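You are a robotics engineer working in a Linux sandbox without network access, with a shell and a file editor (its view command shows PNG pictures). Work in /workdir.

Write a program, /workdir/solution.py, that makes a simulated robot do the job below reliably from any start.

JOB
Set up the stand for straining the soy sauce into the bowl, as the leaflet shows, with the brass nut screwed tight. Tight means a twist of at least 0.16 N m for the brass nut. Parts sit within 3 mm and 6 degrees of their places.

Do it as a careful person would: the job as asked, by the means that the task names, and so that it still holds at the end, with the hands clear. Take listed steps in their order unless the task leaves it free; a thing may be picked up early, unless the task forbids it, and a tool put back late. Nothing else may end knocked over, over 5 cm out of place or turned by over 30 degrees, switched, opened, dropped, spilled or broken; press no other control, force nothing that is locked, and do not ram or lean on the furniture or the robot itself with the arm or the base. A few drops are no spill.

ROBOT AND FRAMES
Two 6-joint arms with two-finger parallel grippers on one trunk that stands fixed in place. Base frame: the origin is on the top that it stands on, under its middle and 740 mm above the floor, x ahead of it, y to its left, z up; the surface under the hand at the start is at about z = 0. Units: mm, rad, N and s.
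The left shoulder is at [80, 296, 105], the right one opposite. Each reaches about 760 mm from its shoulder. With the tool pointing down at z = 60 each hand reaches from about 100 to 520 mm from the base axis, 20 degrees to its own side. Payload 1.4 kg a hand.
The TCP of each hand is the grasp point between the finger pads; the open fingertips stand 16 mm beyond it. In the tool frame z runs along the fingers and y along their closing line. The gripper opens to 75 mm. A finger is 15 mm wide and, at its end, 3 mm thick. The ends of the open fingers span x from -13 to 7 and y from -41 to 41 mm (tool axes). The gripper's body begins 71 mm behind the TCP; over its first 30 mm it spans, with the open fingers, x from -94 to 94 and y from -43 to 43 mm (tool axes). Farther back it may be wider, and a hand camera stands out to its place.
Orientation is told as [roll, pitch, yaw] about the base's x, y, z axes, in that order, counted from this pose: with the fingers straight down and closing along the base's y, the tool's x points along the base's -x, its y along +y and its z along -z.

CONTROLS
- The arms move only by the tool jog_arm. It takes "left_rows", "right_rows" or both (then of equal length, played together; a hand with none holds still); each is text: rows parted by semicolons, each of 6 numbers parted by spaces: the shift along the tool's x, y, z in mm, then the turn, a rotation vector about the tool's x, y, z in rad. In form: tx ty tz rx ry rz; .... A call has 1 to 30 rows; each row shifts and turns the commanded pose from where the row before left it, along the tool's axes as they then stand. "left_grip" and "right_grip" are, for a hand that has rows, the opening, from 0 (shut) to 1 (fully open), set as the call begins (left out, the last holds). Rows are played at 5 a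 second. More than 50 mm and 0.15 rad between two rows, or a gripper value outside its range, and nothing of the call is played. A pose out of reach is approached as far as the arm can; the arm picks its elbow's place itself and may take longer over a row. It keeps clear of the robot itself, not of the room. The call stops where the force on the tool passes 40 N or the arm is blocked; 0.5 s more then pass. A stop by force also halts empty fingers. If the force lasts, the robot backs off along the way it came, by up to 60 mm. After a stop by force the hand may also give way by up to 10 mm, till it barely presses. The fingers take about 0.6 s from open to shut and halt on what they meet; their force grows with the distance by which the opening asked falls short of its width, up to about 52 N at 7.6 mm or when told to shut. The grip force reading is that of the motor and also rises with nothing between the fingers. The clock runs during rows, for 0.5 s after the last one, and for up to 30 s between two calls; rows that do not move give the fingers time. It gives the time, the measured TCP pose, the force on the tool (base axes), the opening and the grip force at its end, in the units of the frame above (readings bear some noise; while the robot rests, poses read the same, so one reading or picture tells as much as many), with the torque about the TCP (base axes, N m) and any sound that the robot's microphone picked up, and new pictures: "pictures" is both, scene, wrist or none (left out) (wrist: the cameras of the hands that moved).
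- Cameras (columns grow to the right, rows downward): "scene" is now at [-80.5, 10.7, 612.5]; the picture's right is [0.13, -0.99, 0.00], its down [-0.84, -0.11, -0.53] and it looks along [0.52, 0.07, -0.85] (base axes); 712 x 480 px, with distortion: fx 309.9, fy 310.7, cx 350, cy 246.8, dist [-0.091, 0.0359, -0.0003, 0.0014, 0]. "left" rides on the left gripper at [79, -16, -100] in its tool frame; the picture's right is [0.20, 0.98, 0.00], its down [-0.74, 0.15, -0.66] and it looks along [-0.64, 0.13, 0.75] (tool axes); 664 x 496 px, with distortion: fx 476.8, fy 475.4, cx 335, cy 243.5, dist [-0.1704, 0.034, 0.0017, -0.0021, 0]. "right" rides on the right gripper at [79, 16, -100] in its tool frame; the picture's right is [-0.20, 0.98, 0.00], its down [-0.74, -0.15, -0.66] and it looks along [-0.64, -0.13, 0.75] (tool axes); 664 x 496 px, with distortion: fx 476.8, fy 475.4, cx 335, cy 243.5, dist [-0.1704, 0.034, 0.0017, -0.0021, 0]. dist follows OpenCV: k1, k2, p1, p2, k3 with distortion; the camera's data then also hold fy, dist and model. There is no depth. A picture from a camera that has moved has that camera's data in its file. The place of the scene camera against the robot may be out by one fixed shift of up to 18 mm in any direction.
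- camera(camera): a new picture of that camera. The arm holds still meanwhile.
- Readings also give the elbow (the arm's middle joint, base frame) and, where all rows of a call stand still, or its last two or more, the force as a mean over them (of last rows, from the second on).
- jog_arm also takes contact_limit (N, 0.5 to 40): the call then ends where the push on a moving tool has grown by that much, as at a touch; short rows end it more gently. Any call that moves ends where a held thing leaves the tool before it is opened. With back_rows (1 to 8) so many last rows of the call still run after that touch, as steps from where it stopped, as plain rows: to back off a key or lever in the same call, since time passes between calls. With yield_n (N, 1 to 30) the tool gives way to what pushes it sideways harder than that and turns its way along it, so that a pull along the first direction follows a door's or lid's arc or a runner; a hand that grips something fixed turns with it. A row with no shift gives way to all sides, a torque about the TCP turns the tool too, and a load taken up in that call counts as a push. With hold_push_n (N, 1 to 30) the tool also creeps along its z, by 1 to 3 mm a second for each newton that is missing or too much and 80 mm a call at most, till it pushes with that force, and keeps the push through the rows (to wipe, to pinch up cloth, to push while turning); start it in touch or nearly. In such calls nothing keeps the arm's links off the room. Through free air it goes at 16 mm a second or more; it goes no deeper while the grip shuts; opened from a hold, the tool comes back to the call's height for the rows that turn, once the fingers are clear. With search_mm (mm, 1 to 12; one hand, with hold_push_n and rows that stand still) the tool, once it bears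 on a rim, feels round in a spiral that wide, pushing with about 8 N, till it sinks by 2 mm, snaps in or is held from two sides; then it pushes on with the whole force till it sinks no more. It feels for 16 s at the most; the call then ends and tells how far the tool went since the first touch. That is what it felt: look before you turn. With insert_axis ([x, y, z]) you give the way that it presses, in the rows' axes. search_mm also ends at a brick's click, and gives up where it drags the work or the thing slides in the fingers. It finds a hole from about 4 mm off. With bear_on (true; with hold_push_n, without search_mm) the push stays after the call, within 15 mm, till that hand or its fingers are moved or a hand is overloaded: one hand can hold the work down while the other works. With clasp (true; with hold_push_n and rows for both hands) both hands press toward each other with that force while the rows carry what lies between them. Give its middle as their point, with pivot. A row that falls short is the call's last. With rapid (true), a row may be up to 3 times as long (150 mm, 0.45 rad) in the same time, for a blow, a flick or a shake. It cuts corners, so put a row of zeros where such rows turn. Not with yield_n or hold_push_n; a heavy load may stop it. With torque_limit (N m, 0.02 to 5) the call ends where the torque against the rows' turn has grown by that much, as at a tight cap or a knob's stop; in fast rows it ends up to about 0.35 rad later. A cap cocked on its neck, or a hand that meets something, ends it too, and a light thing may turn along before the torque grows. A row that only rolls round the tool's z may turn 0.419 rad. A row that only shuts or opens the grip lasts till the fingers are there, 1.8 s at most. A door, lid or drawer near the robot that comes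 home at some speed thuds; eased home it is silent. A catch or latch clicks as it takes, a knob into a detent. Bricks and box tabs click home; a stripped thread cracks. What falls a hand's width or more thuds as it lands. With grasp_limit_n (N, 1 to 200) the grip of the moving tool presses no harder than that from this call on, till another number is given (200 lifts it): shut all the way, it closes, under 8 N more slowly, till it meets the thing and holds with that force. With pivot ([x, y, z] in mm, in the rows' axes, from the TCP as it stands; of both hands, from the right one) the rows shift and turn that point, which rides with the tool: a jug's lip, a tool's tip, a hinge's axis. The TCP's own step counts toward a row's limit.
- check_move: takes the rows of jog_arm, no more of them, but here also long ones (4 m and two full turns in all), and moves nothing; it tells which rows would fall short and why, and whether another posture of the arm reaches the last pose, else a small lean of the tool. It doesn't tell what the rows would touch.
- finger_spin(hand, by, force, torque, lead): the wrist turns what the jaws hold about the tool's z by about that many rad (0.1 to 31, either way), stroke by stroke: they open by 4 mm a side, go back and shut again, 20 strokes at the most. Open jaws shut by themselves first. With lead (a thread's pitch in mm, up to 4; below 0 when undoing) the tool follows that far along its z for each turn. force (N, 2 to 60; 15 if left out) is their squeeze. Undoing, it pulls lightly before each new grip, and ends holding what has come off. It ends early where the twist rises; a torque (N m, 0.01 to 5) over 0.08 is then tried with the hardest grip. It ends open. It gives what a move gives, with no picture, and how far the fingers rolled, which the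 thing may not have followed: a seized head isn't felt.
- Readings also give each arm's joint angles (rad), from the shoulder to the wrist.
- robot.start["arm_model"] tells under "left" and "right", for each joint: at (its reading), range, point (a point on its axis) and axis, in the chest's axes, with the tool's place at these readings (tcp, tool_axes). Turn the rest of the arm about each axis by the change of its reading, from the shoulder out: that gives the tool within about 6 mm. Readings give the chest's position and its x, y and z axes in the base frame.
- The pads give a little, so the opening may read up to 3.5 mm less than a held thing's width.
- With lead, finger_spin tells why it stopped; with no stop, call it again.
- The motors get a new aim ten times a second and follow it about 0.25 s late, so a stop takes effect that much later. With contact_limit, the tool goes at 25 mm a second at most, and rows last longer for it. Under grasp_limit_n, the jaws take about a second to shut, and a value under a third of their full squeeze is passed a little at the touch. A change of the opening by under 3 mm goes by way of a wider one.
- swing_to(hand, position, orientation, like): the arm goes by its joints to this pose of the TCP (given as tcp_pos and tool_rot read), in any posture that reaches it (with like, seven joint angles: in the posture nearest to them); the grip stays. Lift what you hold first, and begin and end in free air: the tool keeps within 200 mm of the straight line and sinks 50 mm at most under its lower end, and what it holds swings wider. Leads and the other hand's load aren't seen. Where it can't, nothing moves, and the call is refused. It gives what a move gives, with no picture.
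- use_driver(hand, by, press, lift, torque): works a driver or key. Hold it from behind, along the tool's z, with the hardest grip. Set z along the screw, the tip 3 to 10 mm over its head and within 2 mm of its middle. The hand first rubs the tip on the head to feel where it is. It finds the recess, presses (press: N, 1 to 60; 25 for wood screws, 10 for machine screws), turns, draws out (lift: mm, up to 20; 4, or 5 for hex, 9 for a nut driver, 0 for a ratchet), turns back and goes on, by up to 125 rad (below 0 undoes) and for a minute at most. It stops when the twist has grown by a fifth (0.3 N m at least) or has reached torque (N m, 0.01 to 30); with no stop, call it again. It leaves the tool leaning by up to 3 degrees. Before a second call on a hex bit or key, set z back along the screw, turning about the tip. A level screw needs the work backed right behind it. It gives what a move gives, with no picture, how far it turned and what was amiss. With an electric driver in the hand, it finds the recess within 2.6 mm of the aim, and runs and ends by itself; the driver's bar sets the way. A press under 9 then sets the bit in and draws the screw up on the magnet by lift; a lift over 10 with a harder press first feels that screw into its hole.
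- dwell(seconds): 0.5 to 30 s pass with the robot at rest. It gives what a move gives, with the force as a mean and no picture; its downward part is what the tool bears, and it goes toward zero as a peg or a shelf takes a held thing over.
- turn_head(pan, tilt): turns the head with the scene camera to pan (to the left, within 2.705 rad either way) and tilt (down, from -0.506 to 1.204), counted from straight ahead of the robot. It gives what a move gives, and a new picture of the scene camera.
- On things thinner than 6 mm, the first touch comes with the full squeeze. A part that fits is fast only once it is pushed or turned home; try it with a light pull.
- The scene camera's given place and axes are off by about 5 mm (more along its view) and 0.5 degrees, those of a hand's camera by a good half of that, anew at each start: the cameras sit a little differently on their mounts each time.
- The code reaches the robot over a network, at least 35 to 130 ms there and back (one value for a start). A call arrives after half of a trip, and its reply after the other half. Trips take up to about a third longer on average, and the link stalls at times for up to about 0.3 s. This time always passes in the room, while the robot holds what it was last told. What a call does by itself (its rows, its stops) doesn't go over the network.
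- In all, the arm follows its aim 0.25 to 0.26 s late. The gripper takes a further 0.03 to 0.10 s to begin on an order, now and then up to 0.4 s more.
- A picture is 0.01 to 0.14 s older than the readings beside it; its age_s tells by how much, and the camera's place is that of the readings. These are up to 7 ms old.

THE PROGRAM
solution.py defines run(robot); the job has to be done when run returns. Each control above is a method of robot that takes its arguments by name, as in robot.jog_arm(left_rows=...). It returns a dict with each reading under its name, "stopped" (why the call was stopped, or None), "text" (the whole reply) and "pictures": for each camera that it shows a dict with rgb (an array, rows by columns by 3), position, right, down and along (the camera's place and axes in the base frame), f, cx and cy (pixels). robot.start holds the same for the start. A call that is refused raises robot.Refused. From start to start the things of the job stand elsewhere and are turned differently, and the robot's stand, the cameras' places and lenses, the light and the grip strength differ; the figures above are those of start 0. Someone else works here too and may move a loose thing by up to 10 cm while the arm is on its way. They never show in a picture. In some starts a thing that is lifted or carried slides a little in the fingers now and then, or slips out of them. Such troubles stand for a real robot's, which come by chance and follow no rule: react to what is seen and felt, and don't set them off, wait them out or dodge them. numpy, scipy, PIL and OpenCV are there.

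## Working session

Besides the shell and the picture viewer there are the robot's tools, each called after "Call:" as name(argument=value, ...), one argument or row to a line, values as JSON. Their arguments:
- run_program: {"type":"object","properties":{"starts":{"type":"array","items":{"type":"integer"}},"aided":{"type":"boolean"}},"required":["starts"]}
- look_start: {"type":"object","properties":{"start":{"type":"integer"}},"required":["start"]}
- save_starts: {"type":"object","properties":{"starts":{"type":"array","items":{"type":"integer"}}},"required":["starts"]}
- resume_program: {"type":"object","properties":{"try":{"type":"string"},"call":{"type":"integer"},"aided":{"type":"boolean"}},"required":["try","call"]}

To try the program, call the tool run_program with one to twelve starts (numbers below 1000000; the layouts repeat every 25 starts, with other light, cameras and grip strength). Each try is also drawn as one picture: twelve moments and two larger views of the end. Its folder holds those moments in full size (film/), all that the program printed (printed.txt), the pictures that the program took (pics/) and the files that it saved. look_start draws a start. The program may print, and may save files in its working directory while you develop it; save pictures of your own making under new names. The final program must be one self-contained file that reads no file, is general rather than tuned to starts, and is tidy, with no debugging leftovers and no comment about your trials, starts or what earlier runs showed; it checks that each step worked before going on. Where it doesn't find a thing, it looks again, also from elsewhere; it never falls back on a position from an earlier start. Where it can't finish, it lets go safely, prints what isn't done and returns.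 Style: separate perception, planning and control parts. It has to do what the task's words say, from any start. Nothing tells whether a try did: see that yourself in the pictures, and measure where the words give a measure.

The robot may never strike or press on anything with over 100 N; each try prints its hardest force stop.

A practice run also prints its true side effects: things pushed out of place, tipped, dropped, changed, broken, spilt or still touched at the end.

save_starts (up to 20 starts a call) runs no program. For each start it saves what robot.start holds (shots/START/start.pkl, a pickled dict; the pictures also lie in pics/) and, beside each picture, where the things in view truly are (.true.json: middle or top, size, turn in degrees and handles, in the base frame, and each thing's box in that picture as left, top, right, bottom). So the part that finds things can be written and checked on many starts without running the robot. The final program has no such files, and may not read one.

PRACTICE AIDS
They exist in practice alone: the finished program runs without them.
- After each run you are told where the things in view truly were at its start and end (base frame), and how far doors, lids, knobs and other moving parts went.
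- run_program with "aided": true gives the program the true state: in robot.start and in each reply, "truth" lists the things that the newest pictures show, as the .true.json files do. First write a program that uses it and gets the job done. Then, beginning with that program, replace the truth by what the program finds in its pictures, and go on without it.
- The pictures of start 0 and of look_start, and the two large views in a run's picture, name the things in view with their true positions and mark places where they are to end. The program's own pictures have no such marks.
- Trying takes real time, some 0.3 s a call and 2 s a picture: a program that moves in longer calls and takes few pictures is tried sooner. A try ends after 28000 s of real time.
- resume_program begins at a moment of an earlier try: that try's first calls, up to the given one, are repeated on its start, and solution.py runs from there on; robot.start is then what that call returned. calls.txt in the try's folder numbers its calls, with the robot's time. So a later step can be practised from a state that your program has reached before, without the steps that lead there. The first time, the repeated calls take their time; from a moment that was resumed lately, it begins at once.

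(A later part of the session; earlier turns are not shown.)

Call:
run_program(
  starts=[701,702,704,707,708,711,713,714,716,719,721,722],
)

```text
start 701: the program ran to its end; ended at 1182 s after 679 calls; force stops 0; side effects: none; picture: runs/040_start701/film.png
truly, at the start (base frame, mm): catch bowl middle [444.0, -259.0, 29.0], turned 75.0 degrees; square post middle [450.0, 235.0, 113.0], turned -90.0 degrees; ring arm middle [402.0, 458.0, 30.0], turned 128.0 degrees; steel funnel middle [459.0, -71.0, 47.0], turned -145.0 degrees; gauze disc middle [248.0, -290.0, 24.0], turned 37.0 degrees; red spacer middle [219.0, 100.0, 10.0], turned -72.0 degrees; ring arm middle [363.0, 315.0, 30.0], turned -90.0 degrees; strainer cup middle [196.0, -151.0, 22.0], turned -148.0 degrees; seed basket middle [469.0, -157.0, 25.0], turned -88.0 degrees; brass nut middle [397.0, 179.0, 12.0], turned 39.0 degrees; green board middle [365.0, 320.0, 17.0], turned -90.0 degrees; teal t-shirt middle [437.0, -435.0, 41.0]; blue board middle [369.0, -177.0, 16.0], turned -92.0 degrees; washing tub middle [445.0, -440.0, 35.0], turned 0.0 degrees; slate base middle [360.0, 70.0, 30.0], turned -90.0 degrees; straining stand leaflet middle [620.0, -120.0, 133.0], turned -90.0 degrees
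truly, at the end (base frame, mm): catch bowl middle [324.0, 69.0, 41.0], turned 134.0 degrees; ring arm middle [366.0, 70.0, 191.0], turned -90.0 degrees; steel funnel middle [324.0, 69.0, 89.0], turned -114.0 degrees; gauze disc middle [323.0, 69.0, 129.0], turned 113.0 degrees; red spacer middle [429.0, 70.0, 160.0], turned -1.0 degrees; ring arm middle [367.0, 70.0, 127.0], turned -90.0 degrees; strainer cup middle [324.0, 40.0, 170.0], turned -89.0 degrees; seed basket middle [322.0, 69.0, 194.0], turned -5.0 degrees; brass nut middle [428.0, 70.0, 223.0], turned 113.0 degrees
end 679 calls 1182s real 2275s

start 702: the program ran to its end; ended at 1746 s after 798 calls; force stops 0; side effects: st strainer is still touched; picture: runs/040_start702/film.png
truly, at the start (base frame, mm): catch bowl middle [438.0, -262.0, 29.0], turned 14.0 degrees; square post middle [434.0, 246.0, 113.0], turned -88.0 degrees; ring arm middle [348.0, 432.0, 30.0], turned -82.0 degrees; steel funnel middle [458.0, -57.0, 47.0], turned -14.0 degrees; gauze disc middle [364.0, -84.0, 24.0], turned 24.0 degrees; red spacer middle [228.0, 166.0, 12.0], turned 89.0 degrees; ring arm middle [343.0, 323.0, 30.0], turned -88.0 degrees; strainer cup middle [194.0, -178.0, 22.0], turned -144.0 degrees; seed basket middle [315.0, -288.0, 25.0], turned -55.0 degrees; brass nut middle [206.0, 85.0, 9.0], turned 40.0 degrees; green board middle [346.0, 328.0, 17.0], turned -88.0 degrees; blue board middle [365.0, -180.0, 16.0], turned -90.0 degrees; teal t-shirt middle [437.0, -435.0, 41.0]; washing tub middle [445.0, -440.0, 35.0], turned 0.0 degrees; slate base middle [360.0, 70.0, 30.0], turned -90.0 degrees; straining stand leaflet middle [618.0, -104.0, 133.0], turned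 -88.0 degrees
truly, at the end (base frame, mm): catch bowl middle [326.0, 70.0, 41.0], turned 66.0 degrees; square post middle [429.0, 70.0, 125.0], turned -90.0 degrees; ring arm middle [366.0, 69.0, 191.0], turned -90.0 degrees; steel funnel middle [324.0, 71.0, 89.0], turned 6.0 degrees; gauze disc middle [324.0, 70.0, 129.0], turned 27.0 degrees; red spacer middle [429.0, 69.0, 160.0], turned -90.0 degrees; ring arm middle [367.0, 70.0, 127.0], turned -90.0 degrees; strainer cup middle [326.0, 287.0, 499.0], turned -30.0 degrees; seed basket middle [315.0, -288.0, 25.0], turned -55.0 degrees; brass nut middle [428.0, 69.0, 223.0], turned 102.0 degrees
nut: the left arm was stopped: stopped in row 9 (left hand): the held thing left the tool; the commanded pose is now the measured one
cup: it seems 0.7 mm and 6 degrees off its seat
cup: it is not where it was
cup: no way was found to take it up
cup: it is not where it was
cup: it has moved too far in the fingers
cup: there is no place to set it down
cup: there is no place to set it down
Stopped: the cup could not be fitted.  Not done: cup, basket.
end 798 calls 1746s real 3160s

start 704: the program ran to its end; ended at 679 s after 427 calls; force stops 0; side effects: st arm0 is still touched; picture: runs/040_start704/film.png
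truly, at the start (base frame, mm): catch bowl middle [393.0, -350.0, 29.0], turned 90.0 degrees; square post middle [450.0, 135.0, 113.0], turned -90.0 degrees; ring arm middle [318.0, 362.0, 30.0], turned 145.0 degrees; steel funnel middle [186.0, -87.0, 39.0], turned -157.0 degrees; gauze disc middle [191.0, 26.0, 16.0], turned -47.0 degrees; red spacer middle [447.0, 80.0, 15.0], turned -80.0 degrees; ring arm middle [363.0, 215.0, 30.0], turned -90.0 degrees; strainer cup middle [373.0, -208.0, 30.0], turned 179.0 degrees; seed basket middle [162.0, -241.0, 17.0], turned -54.0 degrees; brass nut middle [240.0, 105.0, 17.0], turned -32.0 degrees; blue board middle [374.0, -291.0, 16.0], turned -89.0 degrees; green board middle [365.0, 220.0, 17.0], turned -90.0 degrees; blue straining cloth middle [591.0, 232.0, 15.0]; straining stand leaflet middle [624.0, -217.0, 133.0], turned -89.0 degrees; teal t-shirt middle [437.0, -535.0, 41.0]; washing tub middle [445.0, -540.0, 35.0], turned 0.0 degrees
truly, at the end (base frame, mm): catch bowl middle [332.0, -40.0, 41.0], turned 170.0 degrees; square post middle [436.0, -31.0, 125.0], turned -175.0 degrees; ring arm middle [296.0, -300.0, 414.0], turned -88.0 degrees; steel funnel middle [333.0, -40.0, 89.0], turned 72.0 degrees; gauze disc middle [333.0, -40.0, 129.0], turned -46.0 degrees; red spacer middle [435.0, -31.0, 160.0], turned -85.0 degrees; ring arm middle [373.0, -37.0, 127.0], turned -85.0 degrees; strainer cup middle [373.0, -208.0, 30.0], turned 179.0 degrees; seed basket middle [145.0, -294.0, 17.0], turned -54.0 degrees; brass nut middle [240.0, 105.0, 17.0], turned -32.0 degrees
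post: the left arm was stopped: stopped in row 6 (left hand): the held thing left the tool; the commanded pose is now the measured one
upper arm: the right arm cannot reach so far
upper arm: the right arm cannot reach so far
upper arm: the right arm cannot reach so far
upper arm: the right arm cannot reach so far
upper arm: the right arm cannot reach so far
upper arm: the right arm cannot reach so far
upper arm: the right arm cannot reach so far
Stopped: the upper arm could not be fitted.  Not done: upper arm, nut, cup, basket.
end 427 calls 678s real 1234s

start 707: the program ran to its end; ended at 1225 s after 676 calls; force stops 0; side effects: none; picture: runs/040_start707/film.png
truly, at the start (base frame, mm): catch bowl middle [384.0, -162.0, 29.0], turned -109.0 degrees; square post middle [450.0, 235.0, 113.0], turned -90.0 degrees; ring arm middle [376.0, 560.0, 22.0], turned 122.0 degrees; steel funnel middle [263.0, -347.0, 20.0], turned 120.0 degrees; gauze disc middle [197.0, 78.0, 16.0], turned 66.0 degrees; red spacer middle [185.0, 168.0, 10.0], turned 108.0 degrees; ring arm middle [371.0, 336.0, 30.0], turned 1.0 degrees; strainer cup middle [144.0, -96.0, 22.0], turned -115.0 degrees; seed basket middle [225.0, -225.0, 23.0], turned 83.0 degrees; brass nut middle [259.0, 183.0, 13.0], turned 13.0 degrees; green board middle [365.0, 320.0, 17.0], turned -90.0 degrees; teal t-shirt middle [437.0, -435.0, 41.0]; blue board middle [365.0, -180.0, 16.0], turned -90.0 degrees; washing tub middle [445.0, -440.0, 35.0], turned 0.0 degrees; slate base middle [360.0, 70.0, 30.0], turned -90.0 degrees; straining stand leaflet middle [621.0, -114.0, 133.0], turned -90.0 degrees
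truly, at the end (base frame, mm): catch bowl middle [325.0, 69.0, 41.0], turned -78.0 degrees; square post middle [429.0, 70.0, 125.0], turned -90.0 degrees; ring arm middle [366.0, 70.0, 191.0], turned -90.0 degrees; steel funnel middle [325.0, 69.0, 89.0], turned -120.0 degrees; gauze disc middle [324.0, 68.0, 129.0], turned 97.0 degrees; red spacer middle [429.0, 70.0, 160.0], turned 90.0 degrees; ring arm middle [367.0, 70.0, 127.0], turned -90.0 degrees; strainer cup middle [323.0, 43.0, 170.0], turned -90.0 degrees; seed basket middle [323.0, 72.0, 194.0], turned 126.0 degrees; brass nut middle [428.0, 70.0, 223.0], turned 65.0 degrees
lower arm: it is not where it was
end 676 calls 1224s real 2295s

start 708: the program ran to its end; ended at 1226 s after 688 calls; force stops 0; side effects: none; picture: runs/040_start708/film.png
truly, at the start (base frame, mm): catch bowl middle [420.0, -485.0, 29.0], turned -90.0 degrees; square post middle [450.0, -15.0, 113.0], turned -90.0 degrees; ring arm middle [295.0, 186.0, 30.0], turned -122.0 degrees; steel funnel middle [447.0, -333.0, 47.0], turned 135.0 degrees; gauze disc middle [351.0, -328.0, 24.0], turned 98.0 degrees; red spacer middle [192.0, 1.0, 10.0], turned 7.0 degrees; ring arm middle [363.0, 65.0, 30.0], turned -90.0 degrees; strainer cup middle [220.0, -465.0, 30.0], turned -137.0 degrees; seed basket middle [246.0, -595.0, 17.0], turned -58.0 degrees; brass nut middle [398.0, 1.0, 17.0], turned -75.0 degrees; slate base middle [360.0, -180.0, 30.0], turned -90.0 degrees; blue board middle [365.0, -430.0, 16.0], turned -90.0 degrees; straining stand leaflet middle [610.0, -364.0, 133.0], turned -89.0 degrees; white muslin middle [631.0, 277.0, 17.0]; green board middle [365.0, 70.0, 17.0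], turned -90.0 degrees; blue straining cloth middle [591.0, 82.0, 15.0]
truly, at the end (base frame, mm): catch bowl middle [326.0, -181.0, 41.0], turned -27.0 degrees; square post middle [429.0, -180.0, 125.0], turned -90.0 degrees; ring arm middle [367.0, -180.0, 127.0], turned -90.0 degrees; steel funnel middle [326.0, -180.0, 89.0], turned 45.0 degrees; gauze disc middle [326.0, -180.0, 129.0], turned 130.0 degrees; red spacer middle [429.0, -180.0, 160.0], turned -90.0 degrees; ring arm middle [366.0, -180.0, 191.0], turned -90.0 degrees; strainer cup middle [324.0, -209.0, 170.0], turned -90.0 degrees; seed basket middle [324.0, -181.0, 194.0], turned 37.0 degrees; brass nut middle [428.0, -180.0, 223.0], turned -95.0 degrees
end 688 calls 1226s real 2523s

start 711: the program ran to its end; ended at 714 s after 343 calls; force stops 0; side effects: none; picture: runs/040_start711/film.png
truly, at the start (base frame, mm): catch bowl middle [426.0, -521.0, 29.0], turned 171.0 degrees; square post middle [437.0, -15.0, 113.0], turned -90.0 degrees; ring arm middle [323.0, 265.0, 22.0], turned -125.0 degrees; steel funnel middle [432.0, -328.0, 47.0], turned 14.0 degrees; gauze disc middle [186.0, -222.0, 16.0], turned -135.0 degrees; red spacer middle [525.0, -94.0, 10.0], turned -68.0 degrees; ring arm middle [217.0, 83.0, 30.0], turned -115.0 degrees; strainer cup middle [245.0, -354.0, 34.0], turned -19.0 degrees; seed basket middle [243.0, -558.0, 25.0], turned -114.0 degrees; brass nut middle [179.0, -115.0, 9.0], turned -173.0 degrees; slate base middle [360.0, -180.0, 30.0], turned -90.0 degrees; blue board middle [365.0, -430.0, 16.0], turned -90.0 degrees; straining stand leaflet middle [620.0, -370.0, 133.0], turned -90.0 degrees; white muslin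 middle [631.0, 277.0, 17.0]; green board middle [351.0, 69.0, 17.0], turned -90.0 degrees; blue straining cloth middle [591.0, 82.0, 15.0]
truly, at the end (base frame, mm): catch bowl middle [326.0, -180.0, 41.0], turned -146.0 degrees; square post middle [429.0, -181.0, 125.0], turned -90.0 degrees; ring arm middle [323.0, 265.0, 22.0], turned -125.0 degrees; steel funnel middle [325.0, -181.0, 89.0], turned -75.0 degrees; gauze disc middle [324.0, -183.0, 129.0], turned -92.0 degrees; red spacer middle [606.0, -115.0, 10.0], turned -75.0 degrees; ring arm middle [367.0, -181.0, 127.0], turned -90.0 degrees; strainer cup middle [245.0, -354.0, 34.0], turned -19.0 degrees; brass nut middle [179.0, -115.0, 9.0], turned -173.0 degrees
spacer: it is not where it was
spacer: no way was found to take it up
spacer: no way was found to take it up
spacer: no way was found to take it up
spacer: no way was found to take it up
spacer: no way was found to take it up
spacer: no way was found to take it up
Stopped: the spacer could not be fitted.  Not done: spacer, upper arm, nut, cup, basket.
end 343 calls 714s real 1345s

start 713: the program ran to its end; ended at 1259 s after 698 calls; force stops 0; side effects: none; picture: runs/040_start713/film.png
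truly, at the start (base frame, mm): catch bowl middle [453.0, -362.0, 29.0], turned 94.0 degrees; square post middle [444.0, 148.0, 113.0], turned -89.0 degrees; ring arm middle [256.0, 352.0, 30.0], turned -123.0 degrees; steel funnel middle [452.0, -220.0, 47.0], turned -137.0 degrees; gauze disc middle [316.0, -252.0, 24.0], turned -111.0 degrees; red spacer middle [178.0, -91.0, 10.0], turned 2.0 degrees; ring arm middle [335.0, 172.0, 30.0], turned 30.0 degrees; strainer cup middle [225.0, -178.0, 29.0], turned 90.0 degrees; seed basket middle [272.0, -385.0, 25.0], turned -26.0 degrees; brass nut middle [182.0, -3.0, 9.0], turned 101.0 degrees; blue board middle [361.0, -273.0, 16.0], turned -91.0 degrees; green board middle [357.0, 231.0, 17.0], turned -89.0 degrees; blue straining cloth middle [591.0, 232.0, 15.0]; straining stand leaflet middle [620.0, -220.0, 133.0], turned -90.0 degrees; teal t-shirt middle [437.0, -535.0, 41.0]; washing tub middle [445.0, -540.0, 35.0], turned 0.0 degrees
truly, at the end (base frame, mm): catch bowl middle [323.0, -31.0, 41.0], turned 143.0 degrees; ring arm middle [367.0, -30.0, 127.0], turned -90.0 degrees; steel funnel middle [325.0, -29.0, 89.0], turned -82.0 degrees; gauze disc middle [325.0, -29.0, 129.0], turned -109.0 degrees; red spacer middle [429.0, -29.0, 160.0], turned 0.0 degrees; ring arm middle [366.0, -30.0, 191.0], turned -90.0 degrees; strainer cup middle [327.0, -59.0, 170.0], turned -86.0 degrees; seed basket middle [326.0, -30.0, 194.0], turned 73.0 degrees; brass nut middle [428.0, -30.0, 223.0], turned 89.0 degrees
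gauze disc: it seems 7.7 mm and 8 degrees off its seat
end 698 calls 1259s real 2464s

start 714: the program ran to its end; ended at 1157 s after 636 calls; force stops 0; side effects: none; picture: runs/040_start714/film.png
truly, at the start (base frame, mm): catch bowl middle [420.0, -535.0, 29.0], turned -90.0 degrees; square post middle [450.0, -65.0, 113.0], turned -90.0 degrees; ring arm middle [206.0, -36.0, 26.0], turned 180.0 degrees; steel funnel middle [192.0, -346.0, 39.0], turned 12.0 degrees; gauze disc middle [319.0, -398.0, 24.0], turned -59.0 degrees; red spacer middle [311.0, -66.0, 18.0], turned 36.0 degrees; ring arm middle [363.0, 15.0, 30.0], turned -90.0 degrees; strainer cup middle [203.0, -504.0, 22.0], turned -88.0 degrees; seed basket middle [325.0, -529.0, 25.0], turned -14.0 degrees; brass nut middle [320.0, 226.0, 9.0], turned -122.0 degrees; blue board middle [365.0, -480.0, 16.0], turned -90.0 degrees; white muslin middle [631.0, 227.0, 17.0]; green board middle [365.0, 20.0, 17.0], turned -90.0 degrees; blue straining cloth middle [591.0, 32.0, 15.0]; teal t-shirt middle [437.0, -735.0, 41.0]; washing tub middle [445.0, -740.0, 35.0], turned 0.0 degrees
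truly, at the end (base frame, mm): catch bowl middle [325.0, -230.0, 41.0], turned -43.0 degrees; square post middle [429.0, -230.0, 125.0], turned -90.0 degrees; ring arm middle [366.0, -230.0, 191.0], turned -90.0 degrees; steel funnel middle [326.0, -230.0, 89.0], turned 72.0 degrees; gauze disc middle [326.0, -230.0, 129.0], turned -28.0 degrees; red spacer middle [429.0, -230.0, 160.0], turned 1.0 degrees; ring arm middle [367.0, -230.0, 127.0], turned -90.0 degrees; strainer cup middle [324.0, -258.0, 170.0], turned -91.0 degrees; seed basket middle [324.0, -229.0, 194.0], turned 29.0 degrees; brass nut middle [428.0, -230.0, 223.0], turned -158.0 degrees
end 636 calls 1157s real 2258s

start 716: the program ran to its end; ended at 1377 s after 722 calls; force stops 0; side effects: none; picture: runs/040_start716/film.png
truly, at the start (base frame, mm): catch bowl middle [354.0, -318.0, 29.0], turned 116.0 degrees; square post middle [400.0, 185.0, 113.0], turned -90.0 degrees; ring arm middle [313.0, 355.0, 30.0], turned -90.0 degrees; steel funnel middle [415.0, -170.0, 47.0], turned 17.0 degrees; gauze disc middle [297.0, -109.0, 24.0], turned 163.0 degrees; red spacer middle [190.0, 226.0, 18.0], turned 139.0 degrees; ring arm middle [313.0, 265.0, 30.0], turned -90.0 degrees; strainer cup middle [125.0, -106.0, 22.0], turned 139.0 degrees; seed basket middle [221.0, -230.0, 25.0], turned -19.0 degrees; brass nut middle [274.0, 146.0, 17.0], turned -43.0 degrees; green board middle [315.0, 270.0, 17.0], turned -90.0 degrees; blue board middle [315.0, -230.0, 16.0], turned -90.0 degrees; blue straining cloth middle [541.0, 282.0, 15.0]; teal t-shirt middle [387.0, -485.0, 41.0]; straining stand leaflet middle [570.0, -154.0, 133.0], turned -89.0 degrees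; washing tub middle [395.0, -490.0, 35.0], turned 0.0 degrees
truly, at the end (base frame, mm): catch bowl middle [276.0, 20.0, 41.0], turned -172.0 degrees; square post middle [379.0, 20.0, 125.0], turned 180.0 degrees; ring arm middle [316.0, 21.0, 191.0], turned -90.0 degrees; steel funnel middle [276.0, 21.0, 89.0], turned 76.0 degrees; gauze disc middle [275.0, 22.0, 129.0], turned -176.0 degrees; red spacer middle [379.0, 20.0, 160.0], turned 0.0 degrees; ring arm middle [317.0, 21.0, 127.0], turned -90.0 degrees; strainer cup middle [275.0, -7.0, 170.0], turned -91.0 degrees; seed basket middle [275.0, 22.0, 194.0], turned 106.0 degrees; brass nut middle [378.0, 21.0, 223.0], turned -30.0 degrees; green board middle [315.0, 270.0, 17.0], turned -90.0 degrees
funnel: it has moved too far in the fingers
basket: it is not where it was
end 722 calls 1377s real 2679s

start 719: the program ran to its end; ended at 1134 s after 626 calls; force stops 0; side effects: none; picture: runs/040_start719/film.png
truly, at the start (base frame, mm): catch bowl middle [455.0, -533.0, 29.0], turned -7.0 degrees; square post middle [450.0, -65.0, 113.0], turned -90.0 degrees; ring arm middle [408.0, 140.0, 30.0], turned -126.0 degrees; steel funnel middle [242.0, -655.0, 39.0], turned 53.0 degrees; gauze disc middle [360.0, -420.0, 24.0], turned -90.0 degrees; red spacer middle [196.0, -218.0, 10.0], turned 8.0 degrees; ring arm middle [363.0, 15.0, 30.0], turned -90.0 degrees; strainer cup middle [241.0, -394.0, 30.0], turned 108.0 degrees; seed basket middle [355.0, -599.0, 25.0], turned -22.0 degrees; brass nut middle [200.0, -76.0, 9.0], turned -94.0 degrees; blue board middle [365.0, -480.0, 16.0], turned -90.0 degrees; white muslin middle [631.0, 227.0, 17.0]; green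 board middle [365.0, 20.0, 17.0], turned -90.0 degrees; blue straining cloth middle [591.0, 32.0, 15.0]; teal t-shirt middle [437.0, -735.0, 41.0]; washing tub middle [445.0, -740.0, 35.0], turned 0.0 degrees
truly, at the end (base frame, mm): catch bowl middle [326.0, -229.0, 41.0], turned 46.0 degrees; square post middle [429.0, -230.0, 125.0], turned -90.0 degrees; ring arm middle [367.0, -230.0, 127.0], turned -90.0 degrees; steel funnel middle [326.0, -230.0, 89.0], turned 111.0 degrees; gauze disc middle [326.0, -231.0, 129.0], turned -52.0 degrees; red spacer middle [429.0, -230.0, 160.0], turned -90.0 degrees; ring arm middle [366.0, -230.0, 191.0], turned -90.0 degrees; strainer cup middle [324.0, -260.0, 170.0], turned -91.0 degrees; seed basket middle [325.0, -231.0, 194.0], turned 40.0 degrees; brass nut middle [428.0, -230.0, 223.0], turned -124.0 degrees
end 626 calls 1134s real 2130s

start 721: the program ran to its end; ended at 1232 s after 694 calls; force stops 0; side effects: none; picture: runs/040_start721/film.png
truly, at the start (base frame, mm): catch bowl middle [370.0, -485.0, 29.0], turned -90.0 degrees; square post middle [389.0, -17.0, 113.0], turned -90.0 degrees; ring arm middle [219.0, 197.0, 30.0], turned -130.0 degrees; steel funnel middle [408.0, -349.0, 47.0], turned 115.0 degrees; red spacer middle [150.0, -130.0, 10.0], turned 7.0 degrees; ring arm middle [301.0, 63.0, 30.0], turned -90.0 degrees; strainer cup middle [159.0, -457.0, 26.0], turned -94.0 degrees; seed basket middle [246.0, -530.0, 25.0], turned -143.0 degrees; brass nut middle [95.0, -53.0, 9.0], turned 150.0 degrees; slate base middle [310.0, -180.0, 30.0], turned -90.0 degrees; straining stand leaflet middle [570.0, -370.0, 133.0], turned -90.0 degrees; blue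 board middle [315.0, -430.0, 16.0], turned -90.0 degrees; white muslin middle [581.0, 277.0, 17.0]; green board middle [304.0, 68.0, 17.0], turned -90.0 degrees; blue straining cloth middle [541.0, 82.0, 15.0]; teal t-shirt middle [387.0, -685.0, 41.0]
truly, at the end (base frame, mm): catch bowl middle [274.0, -179.0, 41.0], turned -45.0 degrees; square post middle [379.0, -180.0, 125.0], turned -90.0 degrees; ring arm middle [317.0, -180.0, 127.0], turned -90.0 degrees; steel funnel middle [276.0, -180.0, 89.0], turned 134.0 degrees; gauze disc middle [275.0, -181.0, 129.0], turned 117.0 degrees; red spacer middle [379.0, -180.0, 160.0], turned 0.0 degrees; ring arm middle [316.0, -180.0, 191.0], turned -90.0 degrees; strainer cup middle [276.0, -209.0, 170.0], turned -88.0 degrees; seed basket middle [275.0, -181.0, 194.0], turned -66.0 degrees; brass nut middle [378.0, -180.0, 223.0], turned 47.0 degrees
bowl: it is not where it was
end 694 calls 1232s real 2404s

start 722: the program ran to its end; ended at 1164 s after 636 calls; force stops 0; side effects: none; picture: runs/040_start722/film.png
truly, at the start (base frame, mm): catch bowl middle [376.0, -274.0, 29.0], turned -93.0 degrees; square post middle [450.0, 235.0, 113.0], turned -90.0 degrees; ring arm middle [394.0, 518.0, 22.0], turned 121.0 degrees; steel funnel middle [462.0, -121.0, 47.0], turned -157.0 degrees; gauze disc middle [191.0, -130.0, 16.0], turned -135.0 degrees; red spacer middle [397.0, 173.0, 10.0], turned -60.0 degrees; ring arm middle [345.0, 313.0, 30.0], turned -81.0 degrees; strainer cup middle [282.0, -136.0, 30.0], turned -98.0 degrees; seed basket middle [263.0, -328.0, 22.0], turned 88.0 degrees; brass nut middle [236.0, 217.0, 17.0], turned -57.0 degrees; green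 board middle [365.0, 320.0, 17.0], turned -90.0 degrees; blue board middle [365.0, -180.0, 16.0], turned -90.0 degrees; teal t-shirt middle [437.0, -435.0, 41.0]; washing tub middle [445.0, -440.0, 35.0], turned 0.0 degrees; slate base middle [360.0, 70.0, 30.0], turned -90.0 degrees; straining stand leaflet middle [616.0, -110.0, 133.0], turned -90.0 degrees
truly, at the end (base frame, mm): catch bowl middle [324.0, 71.0, 41.0], turned -39.0 degrees; square post middle [429.0, 70.0, 125.0], turned -90.0 degrees; ring arm middle [367.0, 70.0, 127.0], turned -90.0 degrees; steel funnel middle [326.0, 70.0, 89.0], turned -142.0 degrees; gauze disc middle [324.0, 70.0, 129.0], turned -104.0 degrees; red spacer middle [429.0, 70.0, 160.0], turned 0.0 degrees; ring arm middle [366.0, 70.0, 191.0], turned -90.0 degrees; strainer cup middle [324.0, 40.0, 170.0], turned -91.0 degrees; seed basket middle [324.0, 68.0, 194.0], turned -170.0 degrees; brass nut middle [428.0, 70.0, 223.0], turned -75.0 degrees
end 636 calls 1164s real 2165s
```

```bash
cd /workdir; cp dev/final_034.py solution.py; awk '/===== cup/,0' runs/040_start702/log.txt | grep -v "swoop\|trim" | cut -c1-210 | head -170
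```

```text
[614 1090s] ===== cup
[615 1092s] travel right 2 [0.0, -0.6, 1.45, 0.7, 0.0, 0.0] short [-2.7 -4.4  0.1 -9.3 -3.3 -0. ]
[616 1094s] opening left 75.0 -> 74.9 0.0
[617 1098s] travel left 3 [-1.2, 0.11, 2.21, -0.08, -0.11, 0.32] short [ 2.5  4.8 -2.7 -8.5  1.8 -1.6]
[618 1098s]   reg (618, 'left') [ 2.  -0.6  1.2  3.1  2.4  1. ] 0.5s blue bo:0.90 basket:0.74 cup:0.52 
[619 1100s] glide left [  5.6 -24.8 -15.8] err [ 1.  -0.1  0.  -9.7  3.4 10.5] F [-1.9, 6.6, 0.2] 74.9
[620 1100s]   reg (620, 'left') [-0.1 -0.9  0.5  4.2  3.8  0.6] 0.5s blue bo:0.85 basket:0.95 cup:0.61 
[621 1102s] glide left [  2.4 -15.5 -10. ] err [-1.9 -1.6  1.5 -5.2 -0.8 -4.3] F [-2.2, 5.0, 0.3] 74.9
[626 1106s]   reg (626, 'left') [ 0.5 -0.7  0.2  3.5  4.7 -1.1] 0.3s blue bo:0.80 basket:0.88 cup:0.70 
[628 1110s] opening left 0.0 -> 56.8 24.2
[629 1111s] glide left [ 0.  0. 30.] err [ 0.  -2.3  2.3 -8.  -5.1 -6.1] F [0.0, 0.4, -4.5] 56.8
[630 1111s]   reg (630, 'left') [ 0.8 -0.2 -0.5  2.9  0.5  0.6] 0.4s blue bo:0.82 basket:0.94 cup:0.71  held [ -1.6   0.1  -0.7   8.7 -12.7   5.4]
[630 1111s] hold cup True tcp [-3.7 -6.7 42.6] z [0.39, 0.69, -0.61] | off [ 231.8 -104.4 -116.4] [   5.4 -217.3] yaw -963
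[631 1117s] travel left 3 [-0.76, -0.28, 1.88, 0.69, 0.18, -0.16] short [-5.5  1.5 -4.6  4.9  5.6 -5.9]
[632 1117s] SLIP upper arm
[632 1117s]   reg (632, 'left') [-1.3 -0.5  0.2  0.9 -1.  -2.4] 0.5s spacer:0.77 upper a:0.56 cup:0.67  held [ -1.5   0.2  -0.8  16.3 -13.1  11.2]
[632 1117s] hold cup True tcp [-3.6 -6.6 42.6] z [0.38, 0.69, -0.61] | off [ 1.4  0.7 42.4] [-7.1 15.8] yaw -13
[633 1119s] opening right 75.0 -> 75.0 0.1
[634 1124s] travel right 2 [0.91, -0.75, 2.87, -0.52, 0.14, 1.43] short [ 16.2  22.7  -0.1 -26.7 -20.   -1.9]
[634 1124s] aim right [330.9  77.4 173.7] dir [0.93, 0.36, -0.11] range 277
[635 1124s] SLIP funnel
[635 1124s]   reg (635, 'right') [-0.3  0.5 -0.  -1.1 -2.3 -1.3] 0.6s base:0.57 green b:0.71 bowl:0.81 spacer:0.87 gauze d:0.56 nut:0.73 lower a:0.69 upper a:0.77 cup:0.83 funnel:0.70  held [-1.7  0.1 -0.8  3.2
[635 1124s] hold cup True tcp [-3.8 -6.7 42.5] z [0.4, 0.69, -0.61] | off [-0.1 -0.7 40.7] [-6.4 26.9] yaw 9
[636 1130s] travel right 3 [0.31, 0.29, 1.6, 1.11, 1.29, 1.45] short [-19.  -28.3  41.  -43.5  45.7  29. ]
[636 1130s] aim right [330.9  77.4 173.7] dir [-0.15, 0.52, -0.84] range 263
[637 1130s]   reg (637, 'right') [-0.1 -1.  -0.8  1.1  0.9 -2.4] 0.8s base:0.73 green b:0.68 bowl:0.81 gauze d:0.55 nut:0.72 lower a:0.76 upper a:0.73 cup:0.59 funnel:0.61  held [-1.7  0.1 -0.6 -2.6  4.2 -3.2]
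[637 1130s] hold cup True tcp [-3.8 -6.8 42.6] z [0.4, 0.69, -0.6] | off [-1.6 -0.5 39.8] [ 1.2 40. ] yaw 17
[637 1130s] LINEUP (0, 0)
[639 1133s] SLIP cup
[639 1133s]   reg (639, 'left') [ 0.2 -0.5  0.6 -2.2  2.7 -0.1] 0.6s spacer:0.83 upper a:0.52 cup:0.70  held [ -0.9   0.1  -3.3   7.  -61.6  10.3]
[640 1133s] SLIP cup
[640 1133s]   reg (640, 'right') [ 0.3  0.   0.3 -0.8  1.5 -0.2] 1.1s base:0.73 green b:0.79 bowl:0.78 gauze d:0.51 nut:0.76 lower a:0.74 upper a:0.72 cup:0.54 funnel:0.57  held [ -1.7   0.   -1.  -20.2 -26.6  
[640 1133s] RELOCATE cup False [0. 0. 0. 0. 0. 0.]
[640 1133s] hold cup True tcp [-3.7 -6.5 42.3] z [0.41, 0.67, -0.62] | off [ 0.3  1.7 34.6] [-15.3 -38.7] yaw 20
[642 1138s]   reg (642, 'left') [ 0.1  0.6 -0.4  1.6  0.2  0.7] 0.4s spacer:0.73 lower a:0.91 upper a:0.52 cup:0.72  held [ -2.5   0.1  -0.4 -20.9 -40.6  -1.8]
[643 1138s] SLIP cup
[643 1138s]   reg (643, 'right') [-0.1  0.  -0.   0.1  0.1 -0.3] 0.7s base:0.72 green b:0.78 bowl:0.81 gauze d:0.49 nut:0.75 lower a:0.75 upper a:0.75 cup:0.62 funnel:0.58  held [-1.7  0.2  0.2 -5.   4.5 -2.3]
[643 1138s] hold cup True tcp [-4.1 -7.5 43. ] z [0.41, 0.69, -0.59] | off [-1.1 -2.  29.4] [10.4 32.9] yaw -13
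[645 1142s] SLIP cup
[645 1142s]   reg (645, 'left') [-0.2 -0.   0.   0.9 -0.3  0.1] 0.4s spacer:0.69 upper a:0.54 cup:0.66 lower a:0.85  held [ -1.2   0.1  -2.5   8.  -55.6  16.3]
[646 1142s] SLIP cup
[646 1142s]   reg (646, 'right') [-0.1  0.1  0.1 -0.1  0.  -0.1] 0.5s base:0.73 green b:0.82 bowl:0.82 gauze d:0.53 nut:0.80 lower a:0.79 upper a:0.71 cup:0.61 funnel:0.61  held [-1.4  0.2 -0.  -6.5 -0.7  0.5]
[646 1142s] hold cup True tcp [-3.9 -7.2 43.1] z [0.41, 0.69, -0.6] | off [ 0.4  0.6 30.6] [-2.8 -6.7] yaw 1
[648 1146s]   reg (648, 'left') [-0.3 -0.1 -0.3 -0.1  0.2 -0.2] 0.4s nut:0.91 lower a:0.77 upper a:0.43 cup:0.80  held [-1.7  0.1 -0.1 -3.9 -0.8 -3.9]
[649 1146s]   reg (649, 'right') [ 0.   0.1  0.   0.1 -0.   0.1] 0.5s base:0.72 green b:0.82 bowl:0.80 gauze d:0.52 nut:0.80 lower a:0.79 upper a:0.74 cup:0.65 funnel:0.61  held [-1.8  0.2  0.1 -3.9  1.6 -6. ]
[649 1146s] hold cup True tcp [-4.1 -7.4 42.9] z [0.4, 0.69, -0.6] | off [-0.6 -0.6 18.8] [-4.3  2.4] yaw 2
[650 1148s] glide left [  0.8  -0.8 -19.7] err [ 0.8 -0.4  1.6  1.2 -5.6 -4.2] F [2.4, -1.2, 3.1] 56.8
[651 1148s] SLIP gauze disc
[651 1148s] SLIP funnel
[651 1148s]   reg (651, 'left') [-0.2  0.1 -0.1  1.7  1.2 -1.9] 0.4s gauze d:0.75 nut:0.65 lower a:0.74 upper a:0.47 cup:0.64 funnel:0.68  held [-1.7  0.1 -0.  -4.4 -0.3 -5.3]
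[652 1148s]   reg (652, 'right') [-0.1  0.1 -0.   0.1  0.2 -0.1] 0.5s base:0.70 green b:0.84 bowl:0.82 gauze d:0.34 nut:0.76 lower a:0.75 upper a:0.72 cup:0.61 funnel:0.66  held [-1.7  0.2  0.  -4.6  4.5 -4.5]
[652 1148s] hold cup True tcp [-4.1 -7.3 42.9] z [0.41, 0.69, -0.6] | off [0.2 0.8 0.6] [ 2.4 -1.4] yaw -5
[654 1152s] opening left 75.0 -> 74.3 0.0
[655 1153s] glide left [-35.2  20.7  28.9] err [ 0.8  0.8  0.9 -4.8 -8.7  3.2] F [1.0, 1.9, -3.8] 74.3
[656 1153s]   reg (656, 'left') [-0.5 -0.3 -0.1  0.2  0.6 -0.4] 0.9s spacer:0.85 nut:0.62 lower a:0.81 upper a:0.55 cup:0.73 
[656 1153s] ORIENT True 0
[657 1153s]   reg (657, 'right') [-0.1  0.1  0.1 -0.3 -0.1  0.1] 0.6s base:0.65 green b:0.78 bowl:0.81 gauze d:0.49 nut:0.79 lower a:0.72 upper a:0.73 cup:0.42 funnel:0.57 
[657 1153s] seat cup False [ -0.   -0.3   0.1 -23.6   8.6 109.3]
[658 1159s] travel right 2 [0.55, -0.39, 2.62, -0.41, 0.75, 1.29] short [  9.2   9.   -6.   -5.8 -18.3  -5. ]
[658 1159s] aim right [330.3  77.1 147.8] dir [0.78, 0.57, -0.27] range 255
[659 1159s] SLIP upper arm
[659 1159s]   reg (659, 'right') [-0.5  0.6  0.5 -1.2  1.9  0.4] 0.4s base:0.72 green b:0.79 post:0.81 bowl:0.81 spacer:0.88 gauze d:0.63 nut:0.72 lower a:0.70 upper a:0.48 cup:0.61 funnel:0.72 
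[659 1159s] seat cup False [  0.3   0.4  -0.2 -22.1   7.6 101.6]
[660 1162s] travel right 2 [0.36, 0.28, 1.77, 0.89, 1.3, 0.08] short [ -6.1 -16.2  18.  -28.9  27.6  33.7]
[660 1162s] aim right [330.5  77.  148.2] dir [0.4, 0.88, -0.27] range 247
[661 1162s] SLIP nut
[661 1162s]   reg (661, 'right') [ 1.  -0.1  0.4  3.   1.  -0.4] 0.4s base:0.72 green b:0.76 bowl:0.84 spacer:0.88 gauze d:0.53 nut:0.72 lower a:0.74 upper a:0.65 cup:0.49 funnel:0.65 
[661 1162s] seat cup False [  0.4   0.5  -0.3 -21.1   7.3  96.8]
[661 1162s] note cup [331.5  73.   24. ] tilt 0.00
[661 1162s] SETBACK it seems 0.7 mm and 6 degrees off its seat
[661 1162s] SEEKSEAT cup
[662 1167s] travel left 2 [-0.16, -0.31, 2.03, 0.92, -0.79, -1.01] short [ 7.8 -6.7  2.5  3.4 -1.2 14.1]
[662 1167s] aim left [330.5  77.2 156.8] dir [0.68, -0.21, -0.7] range 224
[663 1167s]   reg (663, 'left') [-1.   0.9  1.1  1.9  0.6 -0.3] 0.6s base:0.79 green b:0.64 blue bo:0.54 bowl:0.71 gauze d:0.57 lower a:0.75 upper a:0.44 funnel:0.51 spacer:0.82 
[663 1167s] RELOCATE cup False [0. 0. 0. 0. 0. 0.]
[663 1167s] note cup [331.5  73.   24. ] tilt 0.00
[664 1173s] travel right 2 [0.45, 0.23, 1.67, 0.82, 1.07, 1.03] short [-8.8 -8.4 -8.6 13.3 -1.8 -5.8]
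[664 1173s] aim right [330.5  77.2 156.8] dir [0.29, 0.59, -0.76] range 221
[665 1173s]   reg (665, 'right') [ 0.3  0.9  0.7 -1.9  0.5  1.7] 0.5s base:0.71 green b:0.79 bowl:0.75 spacer:0.77 gauze d:0.31 lower a:0.78 upper a:0.29 funnel:0.49 
[665 1173s] RELOCATE cup False [-0.  0.  0.  0.  0.  0.]
[665 1173s] note cup [331.5  73.   24. ] tilt 0.00
[665 1173s] SEEKSEAT -> False [   1.7   -5.1 -148.1    1.4   24.7 1579.1]
[666 1179s] travel left 2 [-0.35, -0.65, 2.28, 0.92, -0.51, -1.46] short [ -0.7   2.6  -2.4  12.4   4.8 -11.8]
[666 1179s] aim left [331.5  73.   24. ] dir [0.6, -0.0, -0.8] range 343
[667 1179s]   reg (667, 'left') [-0.9  0.9 -0.   0.7  5.8 -2.7] 0.6s base:0.73 green b:0.65 blue bo:0.84 bowl:0.73 gauze d:0.38 lower a:0.80 upper a:0.53 funnel:0.59 
[667 1179s] confirm cup 0.19 False
[667 1179s] note cup [358.4 128.6  46.6] tilt 1.48
[668 1195s] travel left 2 [0.63, 0.13, 2.24, 1.28, -1.27, -1.75] short [ -6.9  -3.8   1.9 -12.5   0.4  -5.6]
[668 1195s] aim left [358.4 128.6  46.6] dir [-0.14, -0.76, -0.63] range 343
[669 1195s]   reg (669, 'left') [ 1.4 -0.1  0.6  1.5  0.4  5.4] 0.9s base:0.66 green b:0.84 blue bo:0.87 bowl:0.80 gauze d:0.50 basket:0.38 lower a:0.87 upper a:0.42 funnel:0.56 
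[669 1195s] confirm cup 0.66 False
[669 1195s] note cup [  68.3 -615.4   17.5] tilt 3.10
[670 1212s] travel right 3 [-0.99, 0.38, 1.75, 1.34, -0.78, -1.68] short [-12.5   8.5  18.1  29.   11.3 -49.4]
[670 1212s] aim right [  68.3 -615.4   17.5] dir [-0.14, 0.19, -0.97] range 241
[671 1212s]   reg (671, 'right') [0. 0. 0. 0. 0. 0.] 0.0s  
[671 1212s] note cup [  69.4 -626.7   29.9] tilt 1.57
[671 1212s]   reg (671, 'right') [-0.4  0.5 -0.2  0.3 -0.1 -0.8] 0.1s cup:0.47 
[671 1212s] ORIENT True 0
[671 1212s] confirm cup 0.81 True
[673 1224s] travel left 2 [0.0, -0.6, 1.45, 0.7, 0.0, 0.0] short [13.2 12.7 -3.1 -4.2 -8.9  2.8]
[674 1224s] opening right 75.0 -> 75.0 0.0
[675 1231s] travel right 2 [-1.15, -0.13, 2.25, 0.56, -0.78, 0.81] short [ -5.  -10.2  -0.3  26.1 -10.7 -13.2]
[676 1231s]   reg (676, 'right') [0. 0. 0. 0. 0. 0.] 0.3s cup:0.04 
[676 1231s] SETBACK it is not where it was
[677 1237s] travel right 2 [-1.0, -0.56, 2.46, 0.74, -0.76, -1.47] short [ -0.1  -7.9 -15.   35.2   2.3  -5.5]
[677 1237s] aim right [  67.9 -625.8   28.6] dir [0.3, -0.52, -0.8] range 269
[678 1237s]   reg (678, 'right') [0. 0. 0. 0. 0. 0.] 0.0s  
[678 1237s] note cup [  58.5 -659.2   26. ] tilt 1.64
[678 1237s]   reg (678, 'right') [0. 0. 0. 0. 0. 0.] 0.0s cup:0.42 
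[678 1237s] confirm cup 0.86 False
[679 1242s] travel right 2 [-0.8, 0.1, 2.23, 0.9, -1.12, -0.37] short [ 6.6 16.5  5.7  2.8  7.6 16.3]
[679 1242s] aim right [  58.5 -659.2   26. ] dir [-0.05, -0.83, -0.56] range 274
[680 1242s]   reg (680, 'right') [0. 0. 0. 0. 0. 0.] 0.0s  
[680 1242s] note cup [  35.7 -702.1   30.5] tilt 0.21
[680 1242s]   reg (680, 'right') [0. 0. 0. 0. 0. 0.] 0.0s cup:0.34 
[680 1242s] confirm cup 0.82 False
[681 1247s] travel right 2 [-1.08, 0.42, 1.56, 1.26, -0.96, -1.81] short [ -7.   -2.   21.  -28.5   4.7 -18.2]
[681 1247s] aim right [  35.7 -702.1   30.5] dir [-0.25, 0.07, -0.97] range 279
[682 1247s]   reg (682, 'right') [0. 0. 0. 0. 0. 0.] 0.0s  
[682 1247s] note cup [  -0.3 -701.4   28.8] tilt 1.48
[682 1247s]   reg (682, 'right') [0. 0. 0. 0. 0. 0.] 0.0s cup:0.44 
[682 1247s] confirm cup 0.93 False
[682 1247s] SEEK cup True
[684 1256s] travel right 2 [0.0, -0.6, 1.45, 0.7, 0.0, 0.0] short [  9.9   4.4 -11.4  14.6 -29.4   0.2]
[687 1261s] note cup [477.6 112.3  21.8] tilt 0.19
[688 1268s] travel left 2 [-0.01, 0.36, 1.62, 1.0, -0.78, -0.77] short [-8.9 -4.8  2.   2.8  4.4  3.4]
[688 1268s] aim left [477.6 112.3  21.8] dir [0.57, -0.14, -0.81] range 270
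[689 1268s]   reg (689, 'left') [-1.  -0.3  0.1  2.5  1.2  0.9] 0.3s base:0.78 green b:0.95 post:0.76 bowl:0.77 lower a:0.81 
[689 1268s] confirm cup 0.43 False
[689 1268s] note cup [382.4 136.7  48.7] tilt 1.75
[690 1281s] travel right 2 [0.34, 0.08, 2.49, -0.38, 1.17, 0.86] short [ 10.4  26.9 -14.5 -78.7   7.7  37.2]
[690 1281s] aim right [382.4 136.7  48.7] dir [0.62, 0.73, -0.29] range 348
[691 1281s]   reg (691, 'right') [-0.2  0.6  0.   1.7  3.5  0.2] 0.8s base:0.60 blue bo:0.81 post:0.83 bowl:0.77 lower a:0.71 funnel:0.78 
[691 1281s] confirm cup 0.64 False
[691 1281s] note cup [468.9 717.   15.7] tilt 2.99
[692 1292s] travel left 3 [0.57, 0.3, 2.39, -0.65, 0.37, -1.77] short [  0.2  -2.1   6.4 -14.2   2.6   0.3]
[692 1292s] aim left [468.9 717.   15.7] dir [-0.16, 0.89, -0.42] range 273
[693 1292s]   reg (693, 'left') [0. 0. 0. 0. 0. 0.] 0.0s  
[693 1292s] confirm cup 0.61 False
[693 1292s] note cup [536.8 715.   24.4] tilt 1.53
[693 1292s] note cup [478.9 107.2  24.1] tilt 0.09
[694 1303s] travel left 2 [-0.03, 0.25, 1.76, 0.81, -0.73, -1.46] short [-1.  -8.5  4.5  7.6 -1.5  1.7]
[694 1303s] aim left [478.9 107.2  24.1] dir [0.33, -0.02, -0.94] range 270
[695 1303s]   reg (695, 'left') [-1.2  0.4  0.3 -2.7  0.8  0.8] 0.5s base:0.69 green b:0.84 bowl:0.79 lower a:0.77 funnel:0.51 
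[695 1303s] note cup [449.3 123.9  29. ] tilt 1.27
[695 1303s]   reg (695, 'left') [ 0.  0. -0.  0. -0. -0.] 0.1s cup:0.57 
[695 1303s] ORIENT True 0
[695 1303s] confirm cup 0.80 True
[695 1303s] SETBACK no way was found to take it up
[695 1303s] SEEKSEAT cup
[696 1332s] travel left 2 [-0.16, -0.31, 2.04, 0.93, -0.79, -1.01] short [-6.1 -1.9 -4.1 -1.6  7.3 -3.5]
[696 1332s] aim left [330.3  76.8 156.9] dir [0.68, -0.21, -0.7] range 227
[697 1332s]   reg (697, 'left') [-1.1  0.8  0.7  1.2 -0.3 -1.3] 0.5s base:0.78 green b:0.65 blue bo:0.61 bowl:0.70 gauze d:0.49 lower a:0.77 upper a:0.47 funnel:0.48 
[697 1332s] RELOCATE cup False [-0.  0.  0.  0.  0.  0.]
[697 1332s] note cup [449.2 123.8  28.6] tilt 1.27
[698 1338s] travel right 2 [0.45, 0.23, 1.67, 0.82, 1.07, 1.03] short [  2.8 -29.4 -36.9 -41.5  69.9  24.7]
[698 1338s] aim right [330.3  76.8 156.9] dir [0.27, 0.5, -0.82] range 207
[699 1338s] SLIP post
[699 1338s] SLIP bowl
[699 1338s] SLIP lower arm
[699 1338s]   reg (699, 'right') [-1.8  0.5  1.5  3.  -2.5  2.7] 0.6s base:0.47 green b:0.50 post:0.45 bowl:0.74 gauze d:0.46 lower a:0.77 upper a:0.29 funnel:0.67 
[699 1338s] RELOCATE cup False [-0.  0.  0.  0.  0.  0.]
[699 1338s] note cup [449.2 123.8  28.6] tilt 1.27
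[699 1338s] SEEKSEAT -> False [  -52.     93.6  -124.9 -1269.5    63.2    83.6]
[700 1344s] travel left 2 [0.09, 0.01, 2.2, 0.48, -0.9, -1.37] short [ 5.  13.5 -6.  -6.3 -7.1 -3.5]
[700 1344s] aim left [449.2 123.8  28.6] dir [0.5, -0.13, -0.85] range 275
[701 1344s] SLIP post
[701 1344s] SLIP bowl
[701 1344s] SLIP lower arm
[701 1344s]   reg (701, 'left') [ 1.  -0.9  0.5 -3.   0.2  0.7] 0.5s base:0.59 green b:0.92 post:0.65 bowl:0.69 lower a:0.89 
```

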